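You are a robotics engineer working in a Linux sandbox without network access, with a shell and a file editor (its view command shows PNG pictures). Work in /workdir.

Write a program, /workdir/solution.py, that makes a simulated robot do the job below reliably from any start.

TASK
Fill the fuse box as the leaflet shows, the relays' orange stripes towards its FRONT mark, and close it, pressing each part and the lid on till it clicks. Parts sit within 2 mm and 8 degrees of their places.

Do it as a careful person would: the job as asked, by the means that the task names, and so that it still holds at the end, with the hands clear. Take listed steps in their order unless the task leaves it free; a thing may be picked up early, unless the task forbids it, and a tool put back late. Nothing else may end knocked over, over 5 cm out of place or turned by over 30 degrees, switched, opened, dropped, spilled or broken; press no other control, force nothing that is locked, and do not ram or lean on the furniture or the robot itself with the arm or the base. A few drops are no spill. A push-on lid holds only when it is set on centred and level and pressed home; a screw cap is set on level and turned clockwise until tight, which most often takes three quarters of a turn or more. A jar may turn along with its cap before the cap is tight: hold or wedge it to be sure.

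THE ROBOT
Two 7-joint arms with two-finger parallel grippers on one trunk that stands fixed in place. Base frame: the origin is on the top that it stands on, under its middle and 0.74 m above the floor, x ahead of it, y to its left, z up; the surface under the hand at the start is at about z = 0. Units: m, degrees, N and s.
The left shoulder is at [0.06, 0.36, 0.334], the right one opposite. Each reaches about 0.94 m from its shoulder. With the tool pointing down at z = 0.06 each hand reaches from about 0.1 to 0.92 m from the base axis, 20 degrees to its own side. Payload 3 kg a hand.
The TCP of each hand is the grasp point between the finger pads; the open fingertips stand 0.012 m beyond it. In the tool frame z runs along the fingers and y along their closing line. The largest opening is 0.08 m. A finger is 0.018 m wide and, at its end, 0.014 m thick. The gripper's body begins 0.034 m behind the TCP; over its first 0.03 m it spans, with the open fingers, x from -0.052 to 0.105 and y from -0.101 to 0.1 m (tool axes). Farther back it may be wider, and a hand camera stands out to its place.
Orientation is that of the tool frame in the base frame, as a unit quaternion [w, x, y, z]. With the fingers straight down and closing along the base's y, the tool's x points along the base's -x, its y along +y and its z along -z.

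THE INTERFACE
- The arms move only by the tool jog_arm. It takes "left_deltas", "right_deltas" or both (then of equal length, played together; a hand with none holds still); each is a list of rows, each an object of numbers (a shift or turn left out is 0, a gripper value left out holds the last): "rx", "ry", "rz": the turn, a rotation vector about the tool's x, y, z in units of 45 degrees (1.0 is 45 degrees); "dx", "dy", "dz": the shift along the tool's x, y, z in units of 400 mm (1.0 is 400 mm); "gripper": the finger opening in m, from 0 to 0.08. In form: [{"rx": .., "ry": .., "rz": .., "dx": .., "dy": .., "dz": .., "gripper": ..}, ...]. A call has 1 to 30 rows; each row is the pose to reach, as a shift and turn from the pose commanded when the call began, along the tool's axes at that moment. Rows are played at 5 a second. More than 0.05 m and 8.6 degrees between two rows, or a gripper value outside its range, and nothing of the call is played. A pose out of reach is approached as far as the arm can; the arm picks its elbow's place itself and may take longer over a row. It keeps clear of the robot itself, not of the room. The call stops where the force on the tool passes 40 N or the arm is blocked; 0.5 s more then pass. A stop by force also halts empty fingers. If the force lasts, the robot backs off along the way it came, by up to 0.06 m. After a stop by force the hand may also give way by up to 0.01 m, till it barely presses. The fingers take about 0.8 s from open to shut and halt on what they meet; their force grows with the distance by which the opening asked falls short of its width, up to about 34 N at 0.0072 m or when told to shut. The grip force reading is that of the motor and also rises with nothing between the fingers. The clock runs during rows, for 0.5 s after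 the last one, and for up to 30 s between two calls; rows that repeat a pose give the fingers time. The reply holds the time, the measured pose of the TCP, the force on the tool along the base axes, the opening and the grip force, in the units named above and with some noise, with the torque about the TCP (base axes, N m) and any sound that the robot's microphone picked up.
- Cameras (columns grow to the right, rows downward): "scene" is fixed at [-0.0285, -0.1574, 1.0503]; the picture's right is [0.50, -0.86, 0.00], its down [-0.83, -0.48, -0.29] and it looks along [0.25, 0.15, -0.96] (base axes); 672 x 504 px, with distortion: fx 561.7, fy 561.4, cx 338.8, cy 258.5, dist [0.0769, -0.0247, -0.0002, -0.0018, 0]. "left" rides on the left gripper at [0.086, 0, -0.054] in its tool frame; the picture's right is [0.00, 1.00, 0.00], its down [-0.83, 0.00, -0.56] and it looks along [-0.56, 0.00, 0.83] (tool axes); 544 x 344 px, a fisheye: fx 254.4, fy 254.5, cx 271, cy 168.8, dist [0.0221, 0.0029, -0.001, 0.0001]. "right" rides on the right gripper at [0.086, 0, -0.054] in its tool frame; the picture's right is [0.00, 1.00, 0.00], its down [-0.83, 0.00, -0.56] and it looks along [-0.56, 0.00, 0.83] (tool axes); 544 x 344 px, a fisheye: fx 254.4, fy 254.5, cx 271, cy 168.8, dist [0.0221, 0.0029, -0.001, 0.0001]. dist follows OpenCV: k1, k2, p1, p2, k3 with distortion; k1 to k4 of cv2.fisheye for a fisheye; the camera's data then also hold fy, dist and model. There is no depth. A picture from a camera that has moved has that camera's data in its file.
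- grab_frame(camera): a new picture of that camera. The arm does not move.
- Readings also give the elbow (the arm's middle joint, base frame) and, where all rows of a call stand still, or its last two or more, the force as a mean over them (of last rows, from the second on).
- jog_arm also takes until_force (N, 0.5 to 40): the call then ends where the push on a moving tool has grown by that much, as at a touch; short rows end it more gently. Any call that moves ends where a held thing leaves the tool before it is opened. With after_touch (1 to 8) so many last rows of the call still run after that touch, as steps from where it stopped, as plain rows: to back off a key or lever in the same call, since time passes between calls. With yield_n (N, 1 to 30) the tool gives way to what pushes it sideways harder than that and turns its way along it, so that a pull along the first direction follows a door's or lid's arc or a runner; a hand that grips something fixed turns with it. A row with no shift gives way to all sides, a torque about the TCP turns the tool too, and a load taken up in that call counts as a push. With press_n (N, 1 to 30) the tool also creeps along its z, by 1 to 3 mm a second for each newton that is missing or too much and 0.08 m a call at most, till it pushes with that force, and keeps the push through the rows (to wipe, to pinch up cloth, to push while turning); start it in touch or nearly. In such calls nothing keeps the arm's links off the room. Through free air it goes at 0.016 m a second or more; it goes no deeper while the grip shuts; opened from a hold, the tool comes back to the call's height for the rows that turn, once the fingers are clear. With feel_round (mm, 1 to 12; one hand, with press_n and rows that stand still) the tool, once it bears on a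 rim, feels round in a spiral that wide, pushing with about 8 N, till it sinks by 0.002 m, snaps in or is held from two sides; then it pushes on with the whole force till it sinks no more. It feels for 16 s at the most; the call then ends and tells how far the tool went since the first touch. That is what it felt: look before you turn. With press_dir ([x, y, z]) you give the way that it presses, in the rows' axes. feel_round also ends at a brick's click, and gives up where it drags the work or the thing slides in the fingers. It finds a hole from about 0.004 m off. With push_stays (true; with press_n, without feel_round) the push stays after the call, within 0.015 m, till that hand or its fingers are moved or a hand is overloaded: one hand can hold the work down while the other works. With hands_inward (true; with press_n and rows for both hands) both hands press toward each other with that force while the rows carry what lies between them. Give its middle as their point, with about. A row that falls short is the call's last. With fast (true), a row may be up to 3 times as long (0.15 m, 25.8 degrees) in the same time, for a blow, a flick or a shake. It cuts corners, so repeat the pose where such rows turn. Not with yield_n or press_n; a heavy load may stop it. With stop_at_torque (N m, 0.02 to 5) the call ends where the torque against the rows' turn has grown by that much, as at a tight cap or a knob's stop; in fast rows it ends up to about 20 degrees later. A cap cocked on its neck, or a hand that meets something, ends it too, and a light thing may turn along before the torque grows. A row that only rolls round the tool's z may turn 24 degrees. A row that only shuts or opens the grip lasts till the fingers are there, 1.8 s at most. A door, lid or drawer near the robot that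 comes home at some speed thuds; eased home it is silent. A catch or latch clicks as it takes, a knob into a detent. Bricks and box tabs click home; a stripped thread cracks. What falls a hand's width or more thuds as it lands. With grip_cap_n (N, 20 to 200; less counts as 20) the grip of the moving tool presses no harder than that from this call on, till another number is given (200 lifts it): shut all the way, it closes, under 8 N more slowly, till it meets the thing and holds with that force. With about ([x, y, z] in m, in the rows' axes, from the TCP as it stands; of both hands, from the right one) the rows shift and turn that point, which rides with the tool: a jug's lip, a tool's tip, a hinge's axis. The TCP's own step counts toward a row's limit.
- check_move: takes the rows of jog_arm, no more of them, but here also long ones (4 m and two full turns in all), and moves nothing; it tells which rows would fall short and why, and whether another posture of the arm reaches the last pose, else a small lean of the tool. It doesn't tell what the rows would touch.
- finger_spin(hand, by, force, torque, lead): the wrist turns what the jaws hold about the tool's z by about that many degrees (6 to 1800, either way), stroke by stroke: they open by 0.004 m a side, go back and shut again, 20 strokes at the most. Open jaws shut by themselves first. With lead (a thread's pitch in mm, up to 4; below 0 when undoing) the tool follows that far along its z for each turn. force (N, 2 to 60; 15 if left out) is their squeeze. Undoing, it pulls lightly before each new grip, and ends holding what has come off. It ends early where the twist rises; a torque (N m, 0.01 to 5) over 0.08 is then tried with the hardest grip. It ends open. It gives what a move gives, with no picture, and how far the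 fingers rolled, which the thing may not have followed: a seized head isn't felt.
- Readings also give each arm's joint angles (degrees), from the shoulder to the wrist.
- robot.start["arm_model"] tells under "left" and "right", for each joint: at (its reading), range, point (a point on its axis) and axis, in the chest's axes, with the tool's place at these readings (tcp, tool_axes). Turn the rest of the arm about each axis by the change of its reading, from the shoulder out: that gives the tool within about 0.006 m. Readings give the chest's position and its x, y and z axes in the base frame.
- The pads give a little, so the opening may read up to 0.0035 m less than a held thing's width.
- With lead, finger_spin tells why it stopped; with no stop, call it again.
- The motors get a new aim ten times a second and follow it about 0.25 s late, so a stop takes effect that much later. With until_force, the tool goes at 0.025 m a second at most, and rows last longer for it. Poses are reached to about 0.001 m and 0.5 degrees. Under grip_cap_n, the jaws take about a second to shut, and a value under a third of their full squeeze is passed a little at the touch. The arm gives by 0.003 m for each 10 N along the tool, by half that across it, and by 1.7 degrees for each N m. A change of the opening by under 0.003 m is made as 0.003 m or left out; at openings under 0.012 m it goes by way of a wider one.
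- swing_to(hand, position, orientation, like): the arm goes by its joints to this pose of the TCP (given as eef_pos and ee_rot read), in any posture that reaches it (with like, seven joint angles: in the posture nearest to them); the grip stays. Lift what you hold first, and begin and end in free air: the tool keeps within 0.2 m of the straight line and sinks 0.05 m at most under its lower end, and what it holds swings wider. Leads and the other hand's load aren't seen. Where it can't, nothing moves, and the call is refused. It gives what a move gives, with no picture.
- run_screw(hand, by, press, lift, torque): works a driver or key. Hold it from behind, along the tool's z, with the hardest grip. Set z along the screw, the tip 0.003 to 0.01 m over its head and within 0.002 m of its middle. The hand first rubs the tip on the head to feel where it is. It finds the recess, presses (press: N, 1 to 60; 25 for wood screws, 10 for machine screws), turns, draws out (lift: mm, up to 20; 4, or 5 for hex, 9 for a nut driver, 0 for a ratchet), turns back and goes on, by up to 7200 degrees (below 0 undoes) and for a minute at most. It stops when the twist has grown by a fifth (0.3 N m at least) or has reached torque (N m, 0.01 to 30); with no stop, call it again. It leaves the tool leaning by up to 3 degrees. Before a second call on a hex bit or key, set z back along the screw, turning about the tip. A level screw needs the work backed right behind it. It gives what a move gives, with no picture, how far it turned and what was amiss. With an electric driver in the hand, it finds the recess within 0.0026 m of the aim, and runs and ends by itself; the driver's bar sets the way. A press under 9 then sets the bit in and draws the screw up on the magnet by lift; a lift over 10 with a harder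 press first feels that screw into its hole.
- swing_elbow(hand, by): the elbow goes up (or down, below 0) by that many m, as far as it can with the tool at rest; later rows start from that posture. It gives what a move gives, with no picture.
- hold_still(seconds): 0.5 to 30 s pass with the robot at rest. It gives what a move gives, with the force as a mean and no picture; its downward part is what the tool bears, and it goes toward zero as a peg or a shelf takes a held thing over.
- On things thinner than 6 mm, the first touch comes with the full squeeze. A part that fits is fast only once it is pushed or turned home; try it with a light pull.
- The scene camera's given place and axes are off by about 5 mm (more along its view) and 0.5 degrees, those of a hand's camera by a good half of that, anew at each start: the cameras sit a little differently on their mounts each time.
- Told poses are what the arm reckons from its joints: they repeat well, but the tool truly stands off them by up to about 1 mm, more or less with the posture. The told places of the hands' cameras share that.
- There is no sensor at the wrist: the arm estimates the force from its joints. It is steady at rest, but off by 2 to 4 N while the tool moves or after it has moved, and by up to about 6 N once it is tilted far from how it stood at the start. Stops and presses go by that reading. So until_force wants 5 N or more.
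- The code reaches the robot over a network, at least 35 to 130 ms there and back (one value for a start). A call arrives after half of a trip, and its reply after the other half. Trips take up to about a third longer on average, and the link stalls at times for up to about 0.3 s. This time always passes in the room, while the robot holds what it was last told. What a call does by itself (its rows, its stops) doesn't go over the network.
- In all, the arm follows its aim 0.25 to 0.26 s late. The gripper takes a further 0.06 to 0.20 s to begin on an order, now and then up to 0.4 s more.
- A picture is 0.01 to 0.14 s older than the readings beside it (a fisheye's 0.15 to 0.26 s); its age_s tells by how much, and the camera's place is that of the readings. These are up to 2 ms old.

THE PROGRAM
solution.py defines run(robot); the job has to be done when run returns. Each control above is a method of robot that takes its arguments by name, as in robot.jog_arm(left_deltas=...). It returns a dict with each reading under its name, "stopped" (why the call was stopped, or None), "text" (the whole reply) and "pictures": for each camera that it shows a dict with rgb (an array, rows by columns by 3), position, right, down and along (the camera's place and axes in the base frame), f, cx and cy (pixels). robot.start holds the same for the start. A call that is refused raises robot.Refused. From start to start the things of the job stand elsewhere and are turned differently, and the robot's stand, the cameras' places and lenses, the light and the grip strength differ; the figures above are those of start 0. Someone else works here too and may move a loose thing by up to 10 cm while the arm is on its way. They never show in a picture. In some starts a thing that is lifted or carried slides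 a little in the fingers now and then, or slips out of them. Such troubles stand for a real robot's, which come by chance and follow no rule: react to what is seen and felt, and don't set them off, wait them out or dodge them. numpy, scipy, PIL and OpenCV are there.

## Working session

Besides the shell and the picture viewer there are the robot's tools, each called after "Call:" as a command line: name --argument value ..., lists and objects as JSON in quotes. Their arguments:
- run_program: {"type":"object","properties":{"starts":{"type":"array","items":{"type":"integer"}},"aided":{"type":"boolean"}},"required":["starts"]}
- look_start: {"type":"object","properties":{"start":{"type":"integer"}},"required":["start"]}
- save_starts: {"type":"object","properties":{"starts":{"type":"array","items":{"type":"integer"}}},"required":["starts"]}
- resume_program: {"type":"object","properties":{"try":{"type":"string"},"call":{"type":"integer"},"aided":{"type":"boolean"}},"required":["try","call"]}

Start 0 reads:
time_s: 0.0
left_eef_pos: [0.5301, 0.1092, 0.3235]
left_ee_rot: [0.001, 0.0, 1.0, 0.0]
left_wrist_force: [0.0, 0.0, 0.0]
left_wrist_torque: [0.0, 0.0, 0.0]
left_gripper_width: 0.08
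left_finger_force: 0.0
left_joint angles: [20.5, -2.0, 7.5, 122.3, 0.3, 59.6, 27.9]
left_elbow: [0.122, 0.3251, 0.6529]
right_eef_pos: [0.5402, -0.3955, 0.3662]
right_ee_rot: [0.0, -0.001, 1.0, 0.0]
right_wrist_force: [0.0, 0.0, 0.0]
right_wrist_torque: [0.0, 0.0, 0.0]
right_gripper_width: 0.08
right_finger_force: 0.2
right_joint angles: [-3.7, -12.8, -0.5, 127.7, -0.1, 65.0, -4.2]
right_elbow: [0.071, -0.361, 0.6599]
chest position: [0.0, -0.0, 0.3339]
chest axes: [[1.0, 0.0004, 0.0], [-0.0004, 1.0, 0.0], [0.0, 0.0, 1.0]]
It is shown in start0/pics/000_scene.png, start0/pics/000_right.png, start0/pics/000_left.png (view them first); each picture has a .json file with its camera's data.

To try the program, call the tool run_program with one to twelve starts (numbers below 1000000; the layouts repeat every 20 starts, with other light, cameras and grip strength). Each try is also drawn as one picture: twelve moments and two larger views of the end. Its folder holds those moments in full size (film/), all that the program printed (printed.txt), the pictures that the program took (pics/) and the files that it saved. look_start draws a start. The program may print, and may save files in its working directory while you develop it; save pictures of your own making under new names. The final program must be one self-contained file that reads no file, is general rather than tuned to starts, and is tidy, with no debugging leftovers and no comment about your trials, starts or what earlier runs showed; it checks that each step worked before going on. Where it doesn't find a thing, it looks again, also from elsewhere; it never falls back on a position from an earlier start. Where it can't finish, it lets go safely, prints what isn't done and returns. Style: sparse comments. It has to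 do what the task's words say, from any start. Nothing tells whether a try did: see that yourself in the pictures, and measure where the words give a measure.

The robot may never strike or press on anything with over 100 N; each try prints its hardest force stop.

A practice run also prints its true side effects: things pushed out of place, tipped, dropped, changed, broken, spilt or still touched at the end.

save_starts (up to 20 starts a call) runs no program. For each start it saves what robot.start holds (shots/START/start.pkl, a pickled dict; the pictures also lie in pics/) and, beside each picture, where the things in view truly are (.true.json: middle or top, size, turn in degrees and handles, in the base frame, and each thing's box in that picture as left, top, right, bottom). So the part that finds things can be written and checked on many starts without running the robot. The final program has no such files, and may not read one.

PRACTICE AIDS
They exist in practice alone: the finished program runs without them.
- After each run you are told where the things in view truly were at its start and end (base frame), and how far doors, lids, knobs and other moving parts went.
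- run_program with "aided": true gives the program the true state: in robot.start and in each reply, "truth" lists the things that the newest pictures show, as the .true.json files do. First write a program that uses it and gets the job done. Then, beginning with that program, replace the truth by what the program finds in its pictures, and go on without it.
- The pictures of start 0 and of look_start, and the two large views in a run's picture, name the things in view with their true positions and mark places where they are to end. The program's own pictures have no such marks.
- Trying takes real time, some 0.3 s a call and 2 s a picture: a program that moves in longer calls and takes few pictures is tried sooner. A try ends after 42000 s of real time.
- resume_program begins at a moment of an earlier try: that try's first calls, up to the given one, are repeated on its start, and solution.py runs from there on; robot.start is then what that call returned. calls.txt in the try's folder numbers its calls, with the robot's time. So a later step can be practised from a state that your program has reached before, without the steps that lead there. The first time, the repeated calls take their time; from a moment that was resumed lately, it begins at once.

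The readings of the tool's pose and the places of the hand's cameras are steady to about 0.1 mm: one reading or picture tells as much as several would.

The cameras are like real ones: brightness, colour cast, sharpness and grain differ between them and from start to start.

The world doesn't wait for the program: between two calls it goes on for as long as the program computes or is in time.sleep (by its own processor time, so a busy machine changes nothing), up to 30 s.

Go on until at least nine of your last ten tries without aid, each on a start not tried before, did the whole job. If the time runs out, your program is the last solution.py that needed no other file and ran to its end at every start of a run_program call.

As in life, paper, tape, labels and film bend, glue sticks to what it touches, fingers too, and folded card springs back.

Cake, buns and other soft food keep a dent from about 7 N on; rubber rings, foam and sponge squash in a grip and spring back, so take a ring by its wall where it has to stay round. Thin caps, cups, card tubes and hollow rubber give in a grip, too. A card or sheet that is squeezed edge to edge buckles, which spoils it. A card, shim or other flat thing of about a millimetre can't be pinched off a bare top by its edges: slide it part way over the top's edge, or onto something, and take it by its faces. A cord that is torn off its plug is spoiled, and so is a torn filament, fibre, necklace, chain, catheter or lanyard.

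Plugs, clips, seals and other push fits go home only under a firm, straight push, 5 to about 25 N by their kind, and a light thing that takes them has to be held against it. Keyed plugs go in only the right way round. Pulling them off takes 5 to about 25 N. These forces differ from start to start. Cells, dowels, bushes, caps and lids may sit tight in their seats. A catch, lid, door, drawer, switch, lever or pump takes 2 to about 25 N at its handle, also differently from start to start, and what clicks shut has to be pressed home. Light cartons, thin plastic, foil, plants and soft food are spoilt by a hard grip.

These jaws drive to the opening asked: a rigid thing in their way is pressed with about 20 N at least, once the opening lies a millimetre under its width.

```bash
cd /workdir; ls -laR . | head -60; cat start0/pics/*.json; nproc; free -g; python3 -V; pip list 2>/dev/null
```

```text
.:
total 16
drwxr-xr-x  4 agent agent 4096 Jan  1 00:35 .
drwxr-xr-x 22 root  root  4096 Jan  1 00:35 ..
drwxr-xr-x  2 agent agent 4096 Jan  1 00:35 pics
drwxr-xr-x  3 agent agent 4096 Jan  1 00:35 start0

./pics:
total 8
drwxr-xr-x 2 agent agent 4096 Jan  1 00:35 .
drwxr-xr-x 4 agent agent 4096 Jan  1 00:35 ..

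./start0:
total 12
drwxr-xr-x 3 agent agent 4096 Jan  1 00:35 .
drwxr-xr-x 4 agent agent 4096 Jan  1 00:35 ..
drwxr-xr-x 2 agent agent 4096 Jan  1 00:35 pics

./start0/pics:
total 1048
drwxr-xr-x 2 agent agent   4096 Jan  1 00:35 .
drwxr-xr-x 3 agent agent   4096 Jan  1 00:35 ..
-rw-r--r-- 1 agent agent    272 Jan  1  1970 000_left.json
-rw-r--r-- 1 agent agent 269776 Jan  1  1970 000_left.png
-rw-r--r-- 1 agent agent    270 Jan  1  1970 000_right.json
-rw-r--r-- 1 agent agent 271710 Jan  1  1970 000_right.png
-rw-r--r-- 1 agent agent    279 Jan  1  1970 000_scene.json
-rw-r--r-- 1 agent agent 505740 Jan  1  1970 000_scene.png
{"position": [0.4438, 0.1085, 0.3779], "right": [0.0013, 1.0, -0.0009], "down": [0.8255, -0.0004, 0.5645], "along": [0.5645, -0.0014, -0.8255], "f": 254.4, "cx": 271.0, "cy": 168.8, "fy": 254.5, "dist": [0.0221, 0.0029, -0.001, 0.0001], "model": "fisheye", "age_s": 0.198}{"position": [0.4526, -0.396, 0.4209], "right": [-0.0001, 1.0, -0.0008], "down": [0.8264, 0.0005, 0.563], "along": [0.563, -0.0007, -0.8264], "f": 254.4, "cx": 271.0, "cy": 168.8, "fy": 254.5, "dist": [0.0221, 0.0029, -0.001, 0.0001], "model": "fisheye", "age_s": 0.207}{"position": [-0.0285, -0.1574, 1.0503], "right": [0.5034, -0.8641, 0.0], "down": [-0.8265, -0.4815, -0.2916], "along": [0.252, 0.1468, -0.9565], "f": 561.7, "cx": 338.8, "cy": 258.5, "fy": 561.4, "dist": [0.0769, -0.0247, -0.0002, -0.0018, 0], "model": "radial", "age_s": 0.036}2
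               total        used        free      shared  buff/cache   available
Mem:               3           0           3           0           0           3
Swap:              0           0           0
Python 3.13.15
```

View /workdir/start0/pics/000_scene.png

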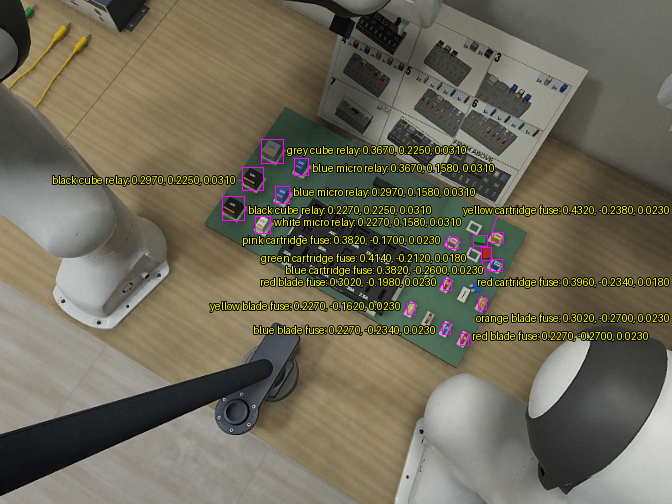

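View /workdir/start0/pics/000_left.png

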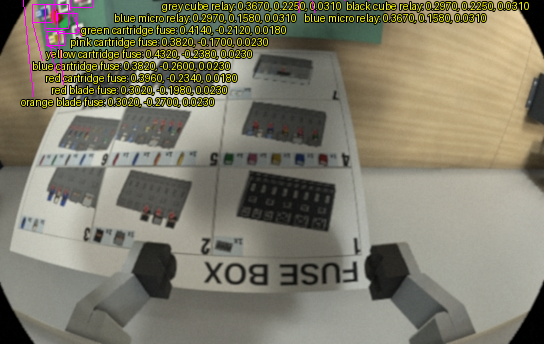

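View /workdir/start0/pics/000_right.png

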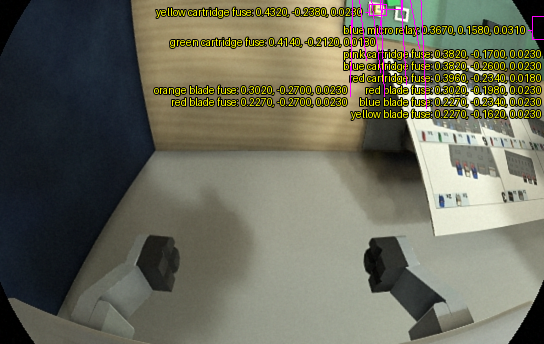

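Call:
save_starts --starts '[0,1,2,3,4,5,6,7,8,9]'

```text
shots/0: start.pkl, pics/000_scene.true.json, pics/000_right.true.json, pics/000_left.true.json
shots/1: start.pkl, pics/000_scene.true.json, pics/000_right.true.json, pics/000_left.true.json
shots/2: start.pkl, pics/000_scene.true.json, pics/000_right.true.json, pics/000_left.true.json
shots/3: start.pkl, pics/000_scene.true.json, pics/000_right.true.json, pics/000_left.true.json
shots/4: start.pkl, pics/000_scene.true.json, pics/000_right.true.json, pics/000_left.true.json
shots/5: start.pkl, pics/000_scene.true.json, pics/000_right.true.json, pics/000_left.true.json
shots/6: start.pkl, pics/000_scene.true.json, pics/000_right.true.json, pics/000_left.true.json
shots/7: start.pkl, pics/000_scene.true.json, pics/000_right.true.json, pics/000_left.true.json
shots/8: start.pkl, pics/000_scene.true.json, pics/000_right.true.json, pics/000_left.true.json
shots/9: start.pkl, pics/000_scene.true.json, pics/000_right.true.json, pics/000_left.true.json
```

```bash
cd /workdir; python3 -c "
import numpy, scipy, cv2, PIL
print(numpy.__version__, scipy.__version__, cv2.__version__, PIL.__version__)"; python3 -c "import matplotlib" ; python3 -c "import torch"; python3 -c "import sklearn"; python3 -c "import numba"; which gcc g++ cc; ls shots shots/0 shots/0/*
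```

```text
2.3.5 1.16.1 4.12.0 12.3.0
shots/0/start.pkl

shots:
0
1
2
3
4
5
6
7
8
9

shots/0:
pics
start.pkl

shots/0/pics:
000_left.json
000_left.png
000_left.true.json
000_right.json
000_right.png
000_right.true.json
000_scene.json
000_scene.png
000_scene.true.jsonTraceback (most recent call last):
  File "<string>", line 1, in <module>
    import matplotlib
ModuleNotFoundError: No module named 'matplotlib'
Traceback (most recent call last):
  File "<string>", line 1, in <module>
    import torch
ModuleNotFoundError: No module named 'torch'
Traceback (most recent call last):
  File "<string>", line 1, in <module>
    import sklearn
ModuleNotFoundError: No module named 'sklearn'
Traceback (most recent call last):
  File "<string>", line 1, in <module>
    import numba
ModuleNotFoundError: No module named 'numba'
which: no gcc in (/usr/local/sbin:/usr/local/bin:/usr/sbin:/usr/bin:/sbin:/bin)
which: no g++ in (/usr/local/sbin:/usr/local/bin:/usr/sbin:/usr/bin:/sbin:/bin)
which: no cc in (/usr/local/sbin:/usr/local/bin:/usr/sbin:/usr/bin:/sbin:/bin)
```

```bash
cd /workdir; python3 -c "
import json,pickle
t=json.load(open('shots/0/pics/000_scene.true.json'))
print(type(t))
for x in (t if isinstance(t,list) else t.items()): print(x)
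s=pickle.load(open('shots/0/start.pkl','rb'))
for k,v in s.items():
    if k!='pictures': print(k,':',v)
for k,v in s['pictures'].items(): print(k,{a:b for a,b in v.items() if a!='rgb'})
"
cat > crop.py <<'E'
import sys,cv2
a=sys.argv
im=cv2.imread(a[1]); x0,y0,x1,y1,s=map(int,a[2:7])
cv2.imwrite(a[7] if len(a)>7 else '/workdir/v.png',cv2.resize(im[y0:y1,x0:x1],None,fx=s,fy=s,interpolation=cv2.INTER_CUBIC))
E
python3 crop.py shots/0/pics/000_scene.png 190 0 600 380 3
```

```text
<class 'dict'>
('time_s', 0.0)
('things', [{'name': 'black cube relay', 'centre': [0.297, 0.225, 0.031], 'size': [0.028, 0.028, 0.036], 'yaw': -90.0, 'tilt': 0, 'foot_top_z': [0.014, 0.049], 'box': [242, 167, 263, 190]}, {'name': 'grey cube relay', 'centre': [0.367, 0.225, 0.031], 'size': [0.028, 0.028, 0.036], 'yaw': -90.0, 'tilt': 0, 'foot_top_z': [0.014, 0.049], 'box': [261, 139, 283, 163]}, {'name': 'black cube relay', 'centre': [0.227, 0.225, 0.031], 'size': [0.028, 0.028, 0.036], 'yaw': -90.0, 'tilt': 0, 'foot_top_z': [0.014, 0.049], 'box': [222, 196, 244, 220]}, {'name': 'blue micro relay', 'centre': [0.367, 0.158, 0.031], 'size': [0.015, 0.022, 0.036], 'yaw': -90.0, 'tilt': 0, 'foot_top_z': [0.014, 0.049], 'box': [294, 158, 308, 175]}, {'name': 'white micro relay', 'centre': [0.227, 0.158, 0.031], 'size': [0.015, 0.022, 0.036], 'yaw': -90.0, 'tilt': 0, 'foot_top_z': [0.014, 0.049], 'box': [255, 216, 270, 233]}, {'name': 'blue micro relay', 'centre': [0.297, 0.158, 0.031], 'size': [0.015, 0.022, 0.036], 'yaw': -90.0, 'tilt': 0, 'foot_top_z': [0.014, 0.049], 'box': [275, 186, 289, 203]}, {'name': 'green cartridge fuse', 'centre': [0.414, -0.212, 0.018], 'size': [0.014, 0.012, 0.022], 'yaw': -162.0, 'tilt': 90, 'foot_top_z': [0.012, 0.024], 'box': [473, 235, 487, 246]}, {'name': 'pink cartridge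 fuse', 'centre': [0.382, -0.17, 0.023], 'size': [0.014, 0.012, 0.022], 'yaw': -90.0, 'tilt': 0, 'foot_top_z': [0.012, 0.034], 'box': [447, 237, 458, 248]}, {'name': 'yellow cartridge fuse', 'centre': [0.432, -0.238, 0.023], 'size': [0.014, 0.012, 0.022], 'yaw': -90.0, 'tilt': 0, 'foot_top_z': [0.012, 0.034], 'box': [491, 232, 503, 243]}, {'name': 'blue cartridge fuse', 'centre': [0.382, -0.26, 0.023], 'size': [0.014, 0.012, 0.022], 'yaw': -90.0, 'tilt': 0, 'foot_top_z': [0.012, 0.034], 'box': [490, 259, 502, 271]}, {'name': 'red cartridge fuse', 'centre': [0.396, -0.234, 0.018], 'size': [0.014, 0.012, 0.022], 'yaw': -63.0, 'tilt': 90, 'foot_top_z': [0.012, 0.024], 'box': [481, 247, 491, 260]}, {'name': 'red blade fuse', 'centre': [0.302, -0.198, 0.023], 'size': [0.005, 0.019, 0.019], 'yaw': -90.0, 'tilt': 0, 'foot_top_z': [0.014, 0.032], 'box': [443, 279, 451, 290]}, {'name': 'blue blade fuse', 'centre': [0.227, -0.234, 0.023], 'size': [0.005, 0.019, 0.019], 'yaw': -90.0, 'tilt': 0, 'foot_top_z': [0.014, 0.032], 'box': [442, 323, 450, 334]}, {'name': 'orange blade fuse', 'centre': [0.302, -0.27, 0.023], 'size': [0.005, 0.019, 0.019], 'yaw': -90.0, 'tilt': 0, 'foot_top_z': [0.014, 0.032], 'box': [478, 297, 486, 309]}, {'name': 'yellow blade fuse', 'centre': [0.227, -0.162, 0.023], 'size': [0.005, 0.019, 0.019], 'yaw': -90.0, 'tilt': 0, 'foot_top_z': [0.014, 0.032], 'box': [407, 303, 415, 314]}, {'name': 'red blade fuse', 'centre': [0.227, -0.27, 0.023], 'size': [0.005, 0.019, 0.019], 'yaw': -90.0, 'tilt': 0, 'foot_top_z': [0.014, 0.032], 'box': [460, 333, 468, 345]}])
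stopped : None
text : time_s: 0.0
left_eef_pos: [0.5301, 0.1092, 0.3235]
left_ee_rot: [0.001, 0.0, 1.0, 0.0]
left_wrist_force: [0.0, 0.0, 0.0]
left_wrist_torque: [0.0, 0.0, 0.0]
left_gripper_width: 0.08
left_finger_force: 0.0
left_joint angles: [20.5, -2.0, 7.5, 122.3, 0.3, 59.6, 27.9]
left_elbow: [0.122, 0.3251, 0.6529]
right_eef_pos: [0.5402, -0.3955, 0.3662]
right_ee_rot: [0.0, -0.001, 1.0, 0.0]
right_wrist_force: [0.0, 0.0, 0.0]
right_wrist_torque: [0.0, 0.0, 0.0]
right_gripper_width: 0.08
right_finger_force: 0.2
right_joint angles: [-3.7, -12.8, -0.5, 127.7, -0.1, 65.0, -4.2]
right_elbow: [0.071, -0.361, 0.6599]
chest position: [0.0, -0.0, 0.3339]
chest axes: [[1.0, 0.0004, 0.0], [-0.0004, 1.0, 0.0], [0.0, 0.0, 1.0]]
time_s : 0.0
left_eef_pos : [0.5301, 0.1092, 0.3235]
left_ee_rot : [0.001, 0.0, 1.0, 0.0]
left_wrist_force : [0.0, 0.0, 0.0]
left_wrist_torque : [0.0, 0.0, 0.0]
left_gripper_width : 0.08
left_finger_force : 0.0
left_joint angles : [20.5, -2.0, 7.5, 122.3, 0.3, 59.6, 27.9]
left_elbow : [0.122, 0.3251, 0.6529]
right_eef_pos : [0.5402, -0.3955, 0.3662]
right_ee_rot : [0.0, -0.001, 1.0, 0.0]
right_wrist_force : [0.0, 0.0, 0.0]
right_wrist_torque : [0.0, 0.0, 0.0]
right_gripper_width : 0.08
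right_finger_force : 0.2
right_joint angles : [-3.7, -12.8, -0.5, 127.7, -0.1, 65.0, -4.2]
right_elbow : [0.071, -0.361, 0.6599]
chest position : [0.0, -0.0, 0.3339]
chest axes : [[1.0, 0.0004, 0.0], [-0.0004, 1.0, 0.0], [0.0, 0.0, 1.0]]
arm_model : {'left': {'at': [20.52, -2.02, 7.55, 122.29, 0.26, 59.61, 27.89], 'range': [[-164.0, 164.0], [-99.0, 99.0], [-164.0, 164.0], [6.0, 174.0], [-164.0, 164.0], [-33.0, 179.0], [-209.0, 119.0]], 'point': [[0.06, 0.36, 0.0], [0.06, 0.36, 0.0], [0.0496, 0.3639, 0.3158], [0.1223, 0.3251, 0.3187], [0.4519, 0.1501, 0.1963], [0.4519, 0.1501, 0.1963], [0.5299, 0.1088, 0.0895]], 'axis': [[0.0, 0.0, -1.0], [0.3505, 0.9366, 0.0], [0.033, -0.0124, -0.9994], [0.4704, 0.8824, 0.0046], [-0.7631, 0.4042, 0.5043], [0.4684, 0.8835, 0.0007], [-0.002, 0.0003, 1.0]], 'slides': [False, False, False, False, False, False, False], 'tcp': [0.5301, 0.1088, -0.0105], 'tool_axes': [[-1.0, 0.0006, -0.002], [0.0007, 1.0, -0.0003], [0.002, -0.0003, -1.0]]}, 'right': {'at': [-3.74, -12.79, -0.48, 127.74, -0.11, 65.05, -4.21], 'range': [[-164.0, 164.0], [-99.0, 99.0], [-164.0, 164.0], [6.0, 174.0], [-164.0, 164.0], [-33.0, 179.0], [-209.0, 119.0]], 'point': [[0.06, -0.36, 0.0], [0.06, -0.36, 0.0], [-0.0098, -0.3554, 0.3082], [0.0704, -0.3614, 0.3265], [0.4524, -0.3893, 0.2393], [0.4524, -0.3893, 0.2393], [0.5402, -0.3957, 0.1323]], 'axis': [[0.0, 0.0, 1.0], [0.0653, 0.9979, 0.0], [-0.2209, 0.0144, 0.9752], [0.0733, 0.9973, 0.0018], [0.9043, -0.0657, -0.4218], [0.0725, 0.9974, 0.0001], [0.0, 0.0001, -1.0]], 'slides': [False, False, False, False, False, False, False], 'tcp': [0.5402, -0.3957, 0.0323], 'tool_axes': [[-1.0, -0.001, 0.0], [-0.001, 1.0, 0.0001], [0.0, 0.0001, -1.0]]}}
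scene {'position': array([-0.0285, -0.1574,  1.0503]), 'right': array([ 0.5034, -0.8641,  0.    ]), 'down': array([-0.8265, -0.4815, -0.2916]), 'along': array([ 0.252 ,  0.1468, -0.9565]), 'f': 561.7, 'cx': 338.8, 'cy': 258.5, 'fy': 561.4, 'dist': array([ 0.0769, -0.0247, -0.0002, -0.0018,  0.    ]), 'model': 'radial', 'age_s': 0.036}
right {'position': array([ 0.4526, -0.396 ,  0.4209]), 'right': array([-1.e-04,  1.e+00, -8.e-04]), 'down': array([8.264e-01, 5.000e-04, 5.630e-01]), 'along': array([ 5.630e-01, -7.000e-04, -8.264e-01]), 'f': 254.4, 'cx': 271.0, 'cy': 168.8, 'fy': 254.5, 'dist': array([ 0.0221,  0.0029, -0.001 ,  0.0001]), 'model': 'fisheye', 'age_s': 0.207}
left {'position': array([0.4438, 0.1085, 0.3779]), 'right': array([ 1.3e-03,  1.0e+00, -9.0e-04]), 'down': array([ 8.255e-01, -4.000e-04,  5.645e-01]), 'along': array([ 0.5645, -0.0014, -0.8255]), 'f': 254.4, 'cx': 271.0, 'cy': 168.8, 'fy': 254.5, 'dist': array([ 0.0221,  0.0029, -0.001 ,  0.0001]), 'model': 'fisheye', 'age_s': 0.198}
```

View /workdir/v.png

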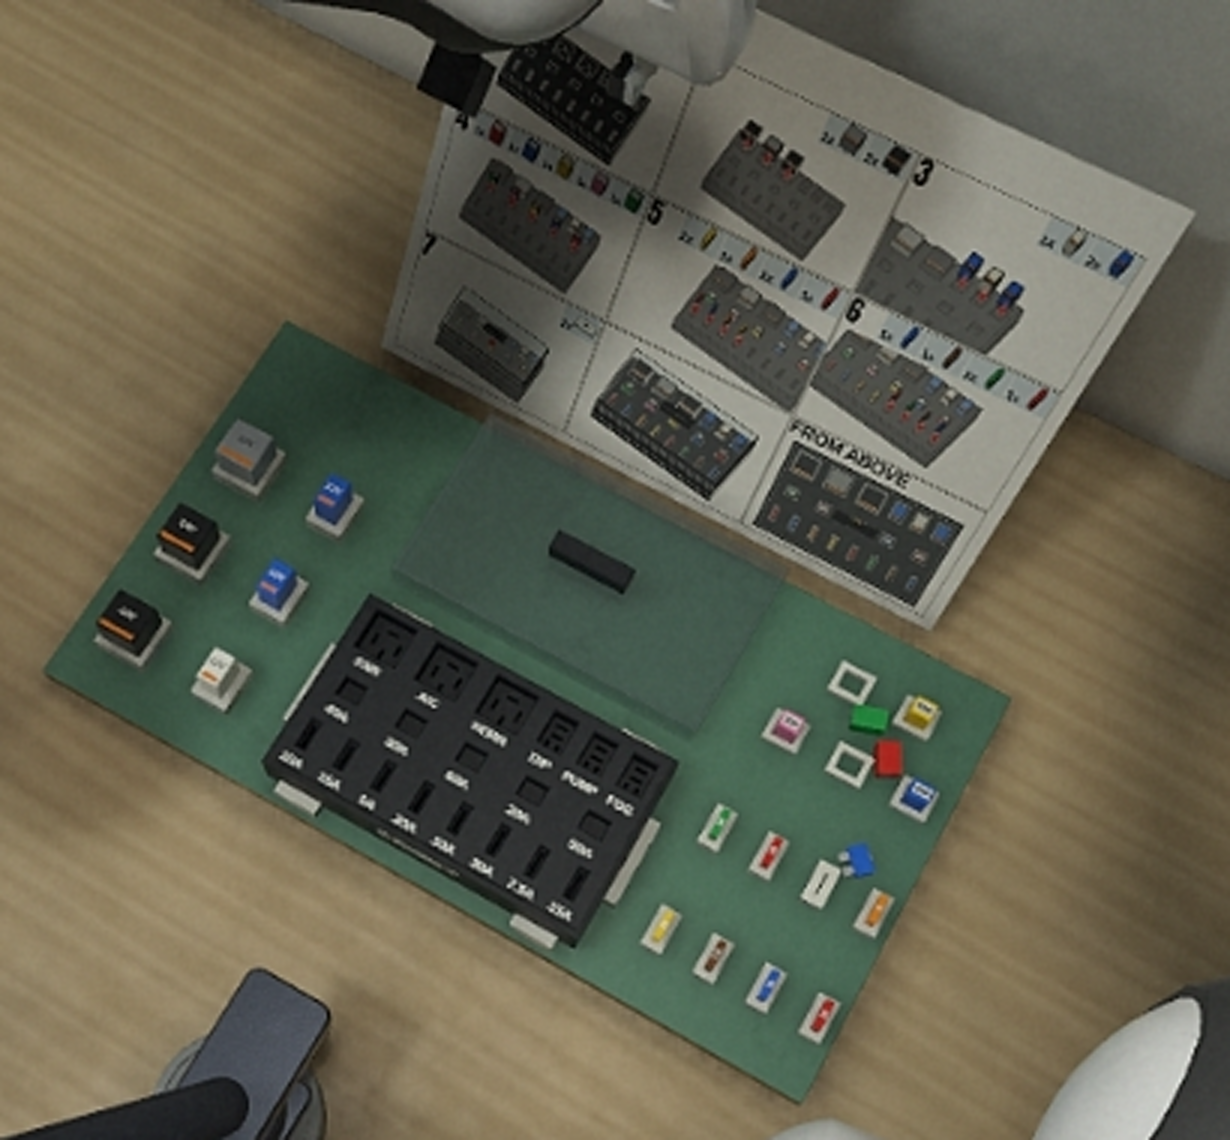

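```bash
cd /workdir; python3 -c "
import cv2,numpy as np
ims=[cv2.imread(f'shots/{i}/pics/000_scene.png') for i in range(1,10)]
g=np.vstack([np.hstack(ims[i*3:i*3+3]) for i in range(3)])
cv2.imwrite('v.png',g)
import json
for i in range(0,4):
    print(i)
    seen=set()
    for c in ['scene','left','right']:
      for x in json.load(open(f'shots/{i}/pics/000_{c}.true.json'))['things']:
        k=(x['name'],tuple(x.get('centre',[])))
        if k in seen: continue
        seen.add(k)
        print('  ',c,{a:b for a,b in x.items() if a not in('box',)})
"
```

```text
0
   scene {'name': 'black cube relay', 'centre': [0.297, 0.225, 0.031], 'size': [0.028, 0.028, 0.036], 'yaw': -90.0, 'tilt': 0, 'foot_top_z': [0.014, 0.049]}
   scene {'name': 'grey cube relay', 'centre': [0.367, 0.225, 0.031], 'size': [0.028, 0.028, 0.036], 'yaw': -90.0, 'tilt': 0, 'foot_top_z': [0.014, 0.049]}
   scene {'name': 'black cube relay', 'centre': [0.227, 0.225, 0.031], 'size': [0.028, 0.028, 0.036], 'yaw': -90.0, 'tilt': 0, 'foot_top_z': [0.014, 0.049]}
   scene {'name': 'blue micro relay', 'centre': [0.367, 0.158, 0.031], 'size': [0.015, 0.022, 0.036], 'yaw': -90.0, 'tilt': 0, 'foot_top_z': [0.014, 0.049]}
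   scene {'name': 'white micro relay', 'centre': [0.227, 0.158, 0.031], 'size': [0.015, 0.022, 0.036], 'yaw': -90.0, 'tilt': 0, 'foot_top_z': [0.014, 0.049]}
   scene {'name': 'blue micro relay', 'centre': [0.297, 0.158, 0.031], 'size': [0.015, 0.022, 0.036], 'yaw': -90.0, 'tilt': 0, 'foot_top_z': [0.014, 0.049]}
   scene {'name': 'green cartridge fuse', 'centre': [0.414, -0.212, 0.018], 'size': [0.014, 0.012, 0.022], 'yaw': -162.0, 'tilt': 90, 'foot_top_z': [0.012, 0.024]}
   scene {'name': 'pink cartridge fuse', 'centre': [0.382, -0.17, 0.023], 'size': [0.014, 0.012, 0.022], 'yaw': -90.0, 'tilt': 0, 'foot_top_z': [0.012, 0.034]}
   scene {'name': 'yellow cartridge fuse', 'centre': [0.432, -0.238, 0.023], 'size': [0.014, 0.012, 0.022], 'yaw': -90.0, 'tilt': 0, 'foot_top_z': [0.012, 0.034]}
   scene {'name': 'blue cartridge fuse', 'centre': [0.382, -0.26, 0.023], 'size': [0.014, 0.012, 0.022], 'yaw': -90.0, 'tilt': 0, 'foot_top_z': [0.012, 0.034]}
   scene {'name': 'red cartridge fuse', 'centre': [0.396, -0.234, 0.018], 'size': [0.014, 0.012, 0.022], 'yaw': -63.0, 'tilt': 90, 'foot_top_z': [0.012, 0.024]}
   scene {'name': 'red blade fuse', 'centre': [0.302, -0.198, 0.023], 'size': [0.005, 0.019, 0.019], 'yaw': -90.0, 'tilt': 0, 'foot_top_z': [0.014, 0.032]}
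   scene {'name': 'blue blade fuse', 'centre': [0.227, -0.234, 0.023], 'size': [0.005, 0.019, 0.019], 'yaw': -90.0, 'tilt': 0, 'foot_top_z': [0.014, 0.032]}
   scene {'name': 'orange blade fuse', 'centre': [0.302, -0.27, 0.023], 'size': [0.005, 0.019, 0.019], 'yaw': -90.0, 'tilt': 0, 'foot_top_z': [0.014, 0.032]}
   scene {'name': 'yellow blade fuse', 'centre': [0.227, -0.162, 0.023], 'size': [0.005, 0.019, 0.019], 'yaw': -90.0, 'tilt': 0, 'foot_top_z': [0.014, 0.032]}
   scene {'name': 'red blade fuse', 'centre': [0.227, -0.27, 0.023], 'size': [0.005, 0.019, 0.019], 'yaw': -90.0, 'tilt': 0, 'foot_top_z': [0.014, 0.032]}
1
   scene {'name': 'black cube relay', 'centre': [0.297, 0.225, 0.031], 'size': [0.028, 0.028, 0.036], 'yaw': -90.0, 'tilt': 0, 'foot_top_z': [0.014, 0.049]}
   scene {'name': 'grey cube relay', 'centre': [0.367, 0.225, 0.031], 'size': [0.028, 0.028, 0.036], 'yaw': -90.0, 'tilt': 0, 'foot_top_z': [0.014, 0.049]}
   scene {'name': 'black cube relay', 'centre': [0.227, 0.225, 0.031], 'size': [0.028, 0.028, 0.036], 'yaw': -90.0, 'tilt': 0, 'foot_top_z': [0.014, 0.049]}
   scene {'name': 'blue micro relay', 'centre': [0.388, 0.186, 0.02], 'size': [0.015, 0.022, 0.036], 'yaw': -52.0, 'tilt': 90, 'foot_top_z': [0.012, 0.027]}
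   scene {'name': 'white micro relay', 'centre': [0.227, 0.158, 0.031], 'size': [0.015, 0.022, 0.036], 'yaw': -90.0, 'tilt': 0, 'foot_top_z': [0.014, 0.049]}
   scene {'name': 'blue micro relay', 'centre': [0.297, 0.158, 0.031], 'size': [0.015, 0.022, 0.036], 'yaw': -90.0, 'tilt': 0, 'foot_top_z': [0.014, 0.049]}
   scene {'name': 'green cartridge fuse', 'centre': [0.432, -0.192, 0.023], 'size': [0.014, 0.012, 0.022], 'yaw': -90.0, 'tilt': 0, 'foot_top_z': [0.012, 0.034]}
   scene {'name': 'pink cartridge fuse', 'centre': [0.382, -0.17, 0.023], 'size': [0.014, 0.012, 0.022], 'yaw': -90.0, 'tilt': 0, 'foot_top_z': [0.012, 0.034]}
   scene {'name': 'yellow cartridge fuse', 'centre': [0.432, -0.238, 0.023], 'size': [0.014, 0.012, 0.022], 'yaw': -90.0, 'tilt': 0, 'foot_top_z': [0.012, 0.034]}
   scene {'name': 'blue cartridge fuse', 'centre': [0.382, -0.26, 0.023], 'size': [0.014, 0.012, 0.022], 'yaw': -90.0, 'tilt': 0, 'foot_top_z': [0.012, 0.034]}
   scene {'name': 'red cartridge fuse', 'centre': [0.382, -0.215, 0.023], 'size': [0.014, 0.012, 0.022], 'yaw': -90.0, 'tilt': 0, 'foot_top_z': [0.012, 0.034]}
   scene {'name': 'red blade fuse', 'centre': [0.302, -0.198, 0.023], 'size': [0.005, 0.019, 0.019], 'yaw': -90.0, 'tilt': 0, 'foot_top_z': [0.014, 0.032]}
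   scene {'name': 'blue blade fuse', 'centre': [0.227, -0.234, 0.023], 'size': [0.005, 0.019, 0.019], 'yaw': -90.0, 'tilt': 0, 'foot_top_z': [0.014, 0.032]}
   scene {'name': 'orange blade fuse', 'centre': [0.302, -0.27, 0.023], 'size': [0.005, 0.019, 0.019], 'yaw': -90.0, 'tilt': 0, 'foot_top_z': [0.014, 0.032]}
   scene {'name': 'yellow blade fuse', 'centre': [0.254, -0.162, 0.015], 'size': [0.005, 0.019, 0.019], 'yaw': -148.0, 'tilt': 90, 'foot_top_z': [0.012, 0.017]}
   scene {'name': 'red blade fuse', 'centre': [0.227, -0.27, 0.023], 'size': [0.005, 0.019, 0.019], 'yaw': -90.0, 'tilt': 0, 'foot_top_z': [0.014, 0.032]}
2
   scene {'name': 'black cube relay', 'centre': [0.247, 0.275, 0.031], 'size': [0.028, 0.028, 0.036], 'yaw': -90.0, 'tilt': 0, 'foot_top_z': [0.014, 0.049]}
   scene {'name': 'grey cube relay', 'centre': [0.317, 0.275, 0.031], 'size': [0.028, 0.028, 0.036], 'yaw': -90.0, 'tilt': 0, 'foot_top_z': [0.014, 0.049]}
   scene {'name': 'black cube relay', 'centre': [0.177, 0.275, 0.031], 'size': [0.028, 0.028, 0.036], 'yaw': -90.0, 'tilt': 0, 'foot_top_z': [0.014, 0.049]}
   scene {'name': 'blue micro relay', 'centre': [0.317, 0.208, 0.031], 'size': [0.015, 0.022, 0.036], 'yaw': -90.0, 'tilt': 0, 'foot_top_z': [0.014, 0.049]}
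   scene {'name': 'white micro relay', 'centre': [0.177, 0.208, 0.031], 'size': [0.015, 0.022, 0.036], 'yaw': -90.0, 'tilt': 0, 'foot_top_z': [0.014, 0.049]}
   scene {'name': 'blue micro relay', 'centre': [0.247, 0.208, 0.031], 'size': [0.015, 0.022, 0.036], 'yaw': -90.0, 'tilt': 0, 'foot_top_z': [0.014, 0.049]}
   scene {'name': 'green cartridge fuse', 'centre': [0.382, -0.142, 0.023], 'size': [0.014, 0.012, 0.022], 'yaw': -90.0, 'tilt': 0, 'foot_top_z': [0.012, 0.034]}
   scene {'name': 'pink cartridge fuse', 'centre': [0.313, -0.109, 0.018], 'size': [0.014, 0.012, 0.022], 'yaw': -3.0, 'tilt': 90, 'foot_top_z': [0.012, 0.024]}
   scene {'name': 'yellow cartridge fuse', 'centre': [0.382, -0.188, 0.023], 'size': [0.014, 0.012, 0.022], 'yaw': -90.0, 'tilt': 0, 'foot_top_z': [0.012, 0.034]}
   scene {'name': 'blue cartridge fuse', 'centre': [0.332, -0.21, 0.023], 'size': [0.014, 0.012, 0.022], 'yaw': -90.0, 'tilt': 0, 'foot_top_z': [0.012, 0.034]}
   scene {'name': 'red cartridge fuse', 'centre': [0.332, -0.165, 0.023], 'size': [0.014, 0.012, 0.022], 'yaw': -90.0, 'tilt': 0, 'foot_top_z': [0.012, 0.034]}
   scene {'name': 'red blade fuse', 'centre': [0.271, -0.132, 0.015], 'size': [0.005, 0.019, 0.019], 'yaw': 136.0, 'tilt': 90, 'foot_top_z': [0.012, 0.017]}
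   scene {'name': 'blue blade fuse', 'centre': [0.177, -0.184, 0.023], 'size': [0.005, 0.019, 0.019], 'yaw': -90.0, 'tilt': 0, 'foot_top_z': [0.014, 0.032]}
   scene {'name': 'orange blade fuse', 'centre': [0.252, -0.22, 0.023], 'size': [0.005, 0.019, 0.019], 'yaw': -90.0, 'tilt': 0, 'foot_top_z': [0.014, 0.032]}
   scene {'name': 'yellow blade fuse', 'centre': [0.177, -0.112, 0.023], 'size': [0.005, 0.019, 0.019], 'yaw': -90.0, 'tilt': 0, 'foot_top_z': [0.014, 0.032]}
   scene {'name': 'red blade fuse', 'centre': [0.177, -0.22, 0.023], 'size': [0.005, 0.019, 0.019], 'yaw': -90.0, 'tilt': 0, 'foot_top_z': [0.014, 0.032]}
3
   scene {'name': 'black cube relay', 'centre': [0.297, 0.225, 0.031], 'size': [0.028, 0.028, 0.036], 'yaw': -90.0, 'tilt': 0, 'foot_top_z': [0.014, 0.049]}
   scene {'name': 'grey cube relay', 'centre': [0.367, 0.225, 0.031], 'size': [0.028, 0.028, 0.036], 'yaw': -90.0, 'tilt': 0, 'foot_top_z': [0.014, 0.049]}
   scene {'name': 'black cube relay', 'centre': [0.227, 0.225, 0.031], 'size': [0.028, 0.028, 0.036], 'yaw': -90.0, 'tilt': 0, 'foot_top_z': [0.014, 0.049]}
   scene {'name': 'blue micro relay', 'centre': [0.382, 0.188, 0.02], 'size': [0.015, 0.022, 0.036], 'yaw': 119.0, 'tilt': 90, 'foot_top_z': [0.012, 0.027]}
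   scene {'name': 'white micro relay', 'centre': [0.227, 0.158, 0.031], 'size': [0.015, 0.022, 0.036], 'yaw': -90.0, 'tilt': 0, 'foot_top_z': [0.014, 0.049]}
   scene {'name': 'blue micro relay', 'centre': [0.277, 0.186, 0.02], 'size': [0.015, 0.022, 0.036], 'yaw': -153.0, 'tilt': 90, 'foot_top_z': [0.012, 0.027]}
   scene {'name': 'green cartridge fuse', 'centre': [0.432, -0.192, 0.023], 'size': [0.014, 0.012, 0.022], 'yaw': -90.0, 'tilt': 0, 'foot_top_z': [0.012, 0.034]}
   scene {'name': 'pink cartridge fuse', 'centre': [0.382, -0.17, 0.023], 'size': [0.014, 0.012, 0.022], 'yaw': -90.0, 'tilt': 0, 'foot_top_z': [0.012, 0.034]}
   scene {'name': 'yellow cartridge fuse', 'centre': [0.432, -0.238, 0.023], 'size': [0.014, 0.012, 0.022], 'yaw': -90.0, 'tilt': 0, 'foot_top_z': [0.012, 0.034]}
   scene {'name': 'blue cartridge fuse', 'centre': [0.382, -0.26, 0.023], 'size': [0.014, 0.012, 0.022], 'yaw': -90.0, 'tilt': 0, 'foot_top_z': [0.012, 0.034]}
   scene {'name': 'red cartridge fuse', 'centre': [0.382, -0.215, 0.023], 'size': [0.014, 0.012, 0.022], 'yaw': -90.0, 'tilt': 0, 'foot_top_z': [0.012, 0.034]}
   scene {'name': 'red blade fuse', 'centre': [0.302, -0.198, 0.023], 'size': [0.005, 0.019, 0.019], 'yaw': -90.0, 'tilt': 0, 'foot_top_z': [0.014, 0.032]}
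   scene {'name': 'blue blade fuse', 'centre': [0.227, -0.234, 0.023], 'size': [0.005, 0.019, 0.019], 'yaw': -90.0, 'tilt': 0, 'foot_top_z': [0.014, 0.032]}
   scene {'name': 'orange blade fuse', 'centre': [0.302, -0.27, 0.023], 'size': [0.005, 0.019, 0.019], 'yaw': -90.0, 'tilt': 0, 'foot_top_z': [0.014, 0.032]}
   scene {'name': 'yellow blade fuse', 'centre': [0.224, -0.145, 0.015], 'size': [0.005, 0.019, 0.019], 'yaw': 153.0, 'tilt': 90, 'foot_top_z': [0.012, 0.017]}
   scene {'name': 'red blade fuse', 'centre': [0.227, -0.27, 0.023], 'size': [0.005, 0.019, 0.019], 'yaw': -90.0, 'tilt': 0, 'foot_top_z': [0.014, 0.032]}
```

View /workdir/v.png

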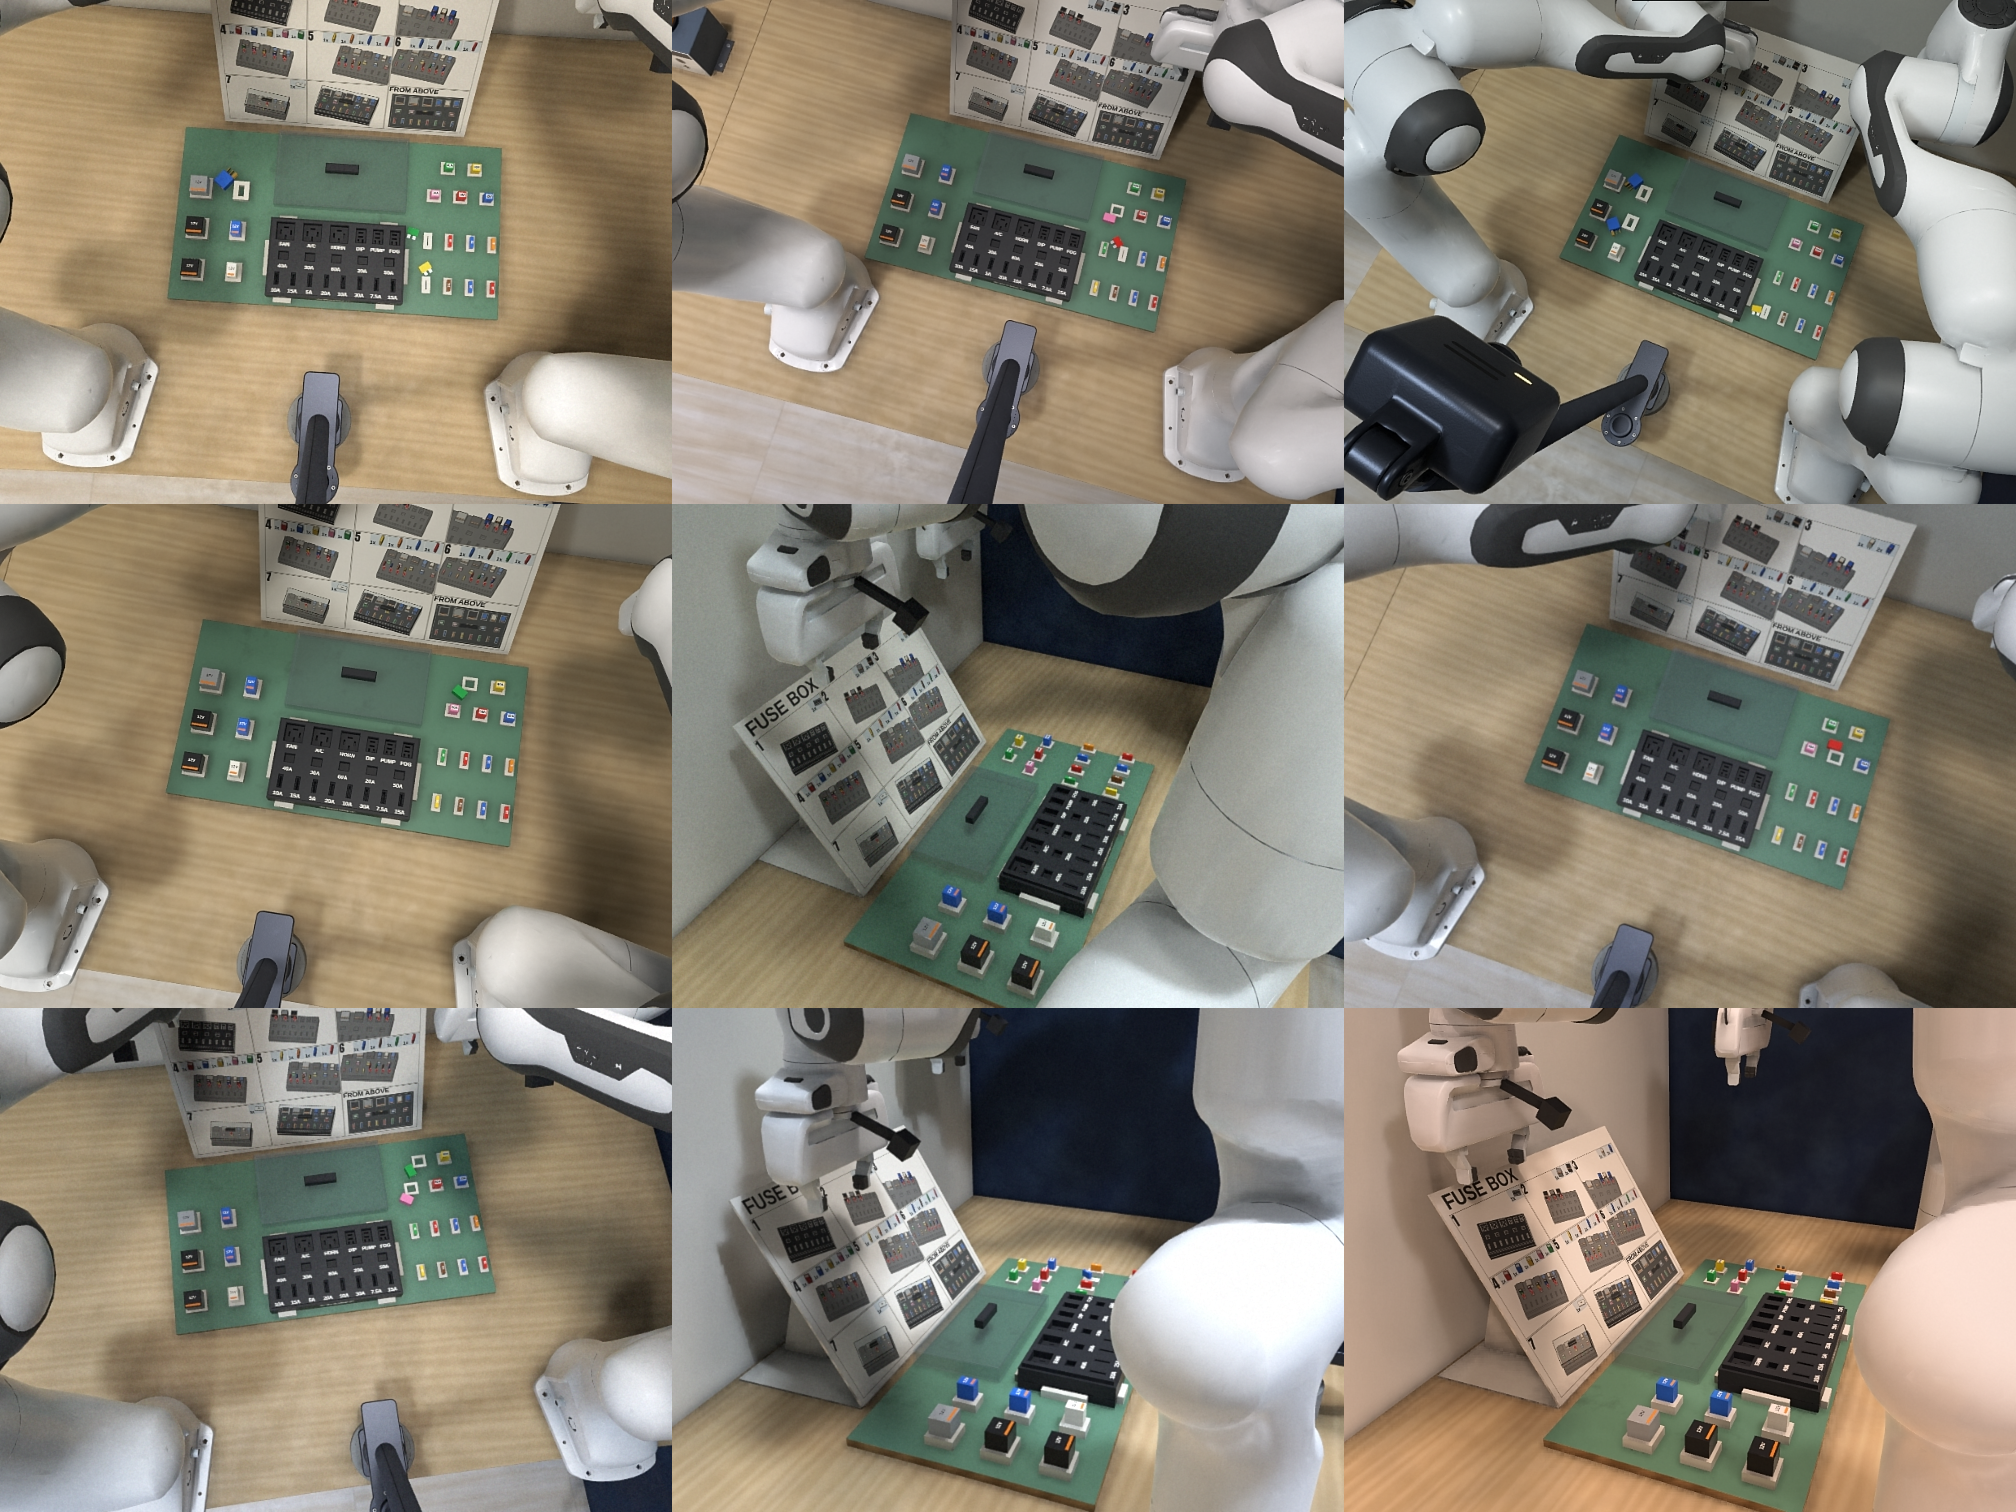

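Call:
save_starts --starts '[10,11,12,13,14,15,16,17,18,19]'

```text
shots/10: start.pkl, pics/000_scene.true.json, pics/000_right.true.json, pics/000_left.true.json
shots/11: start.pkl, pics/000_scene.true.json, pics/000_right.true.json, pics/000_left.true.json
shots/12: start.pkl, pics/000_scene.true.json, pics/000_right.true.json, pics/000_left.true.json
shots/13: start.pkl, pics/000_scene.true.json, pics/000_right.true.json, pics/000_left.true.json
shots/14: start.pkl, pics/000_scene.true.json, pics/000_right.true.json, pics/000_left.true.json
shots/15: start.pkl, pics/000_scene.true.json, pics/000_right.true.json, pics/000_left.true.json
shots/16: start.pkl, pics/000_scene.true.json, pics/000_right.true.json, pics/000_left.true.json
shots/17: start.pkl, pics/000_scene.true.json, pics/000_right.true.json, pics/000_left.true.json
shots/18: start.pkl, pics/000_scene.true.json, pics/000_right.true.json, pics/000_left.true.json
shots/19: start.pkl, pics/000_scene.true.json, pics/000_right.true.json, pics/000_left.true.json
```

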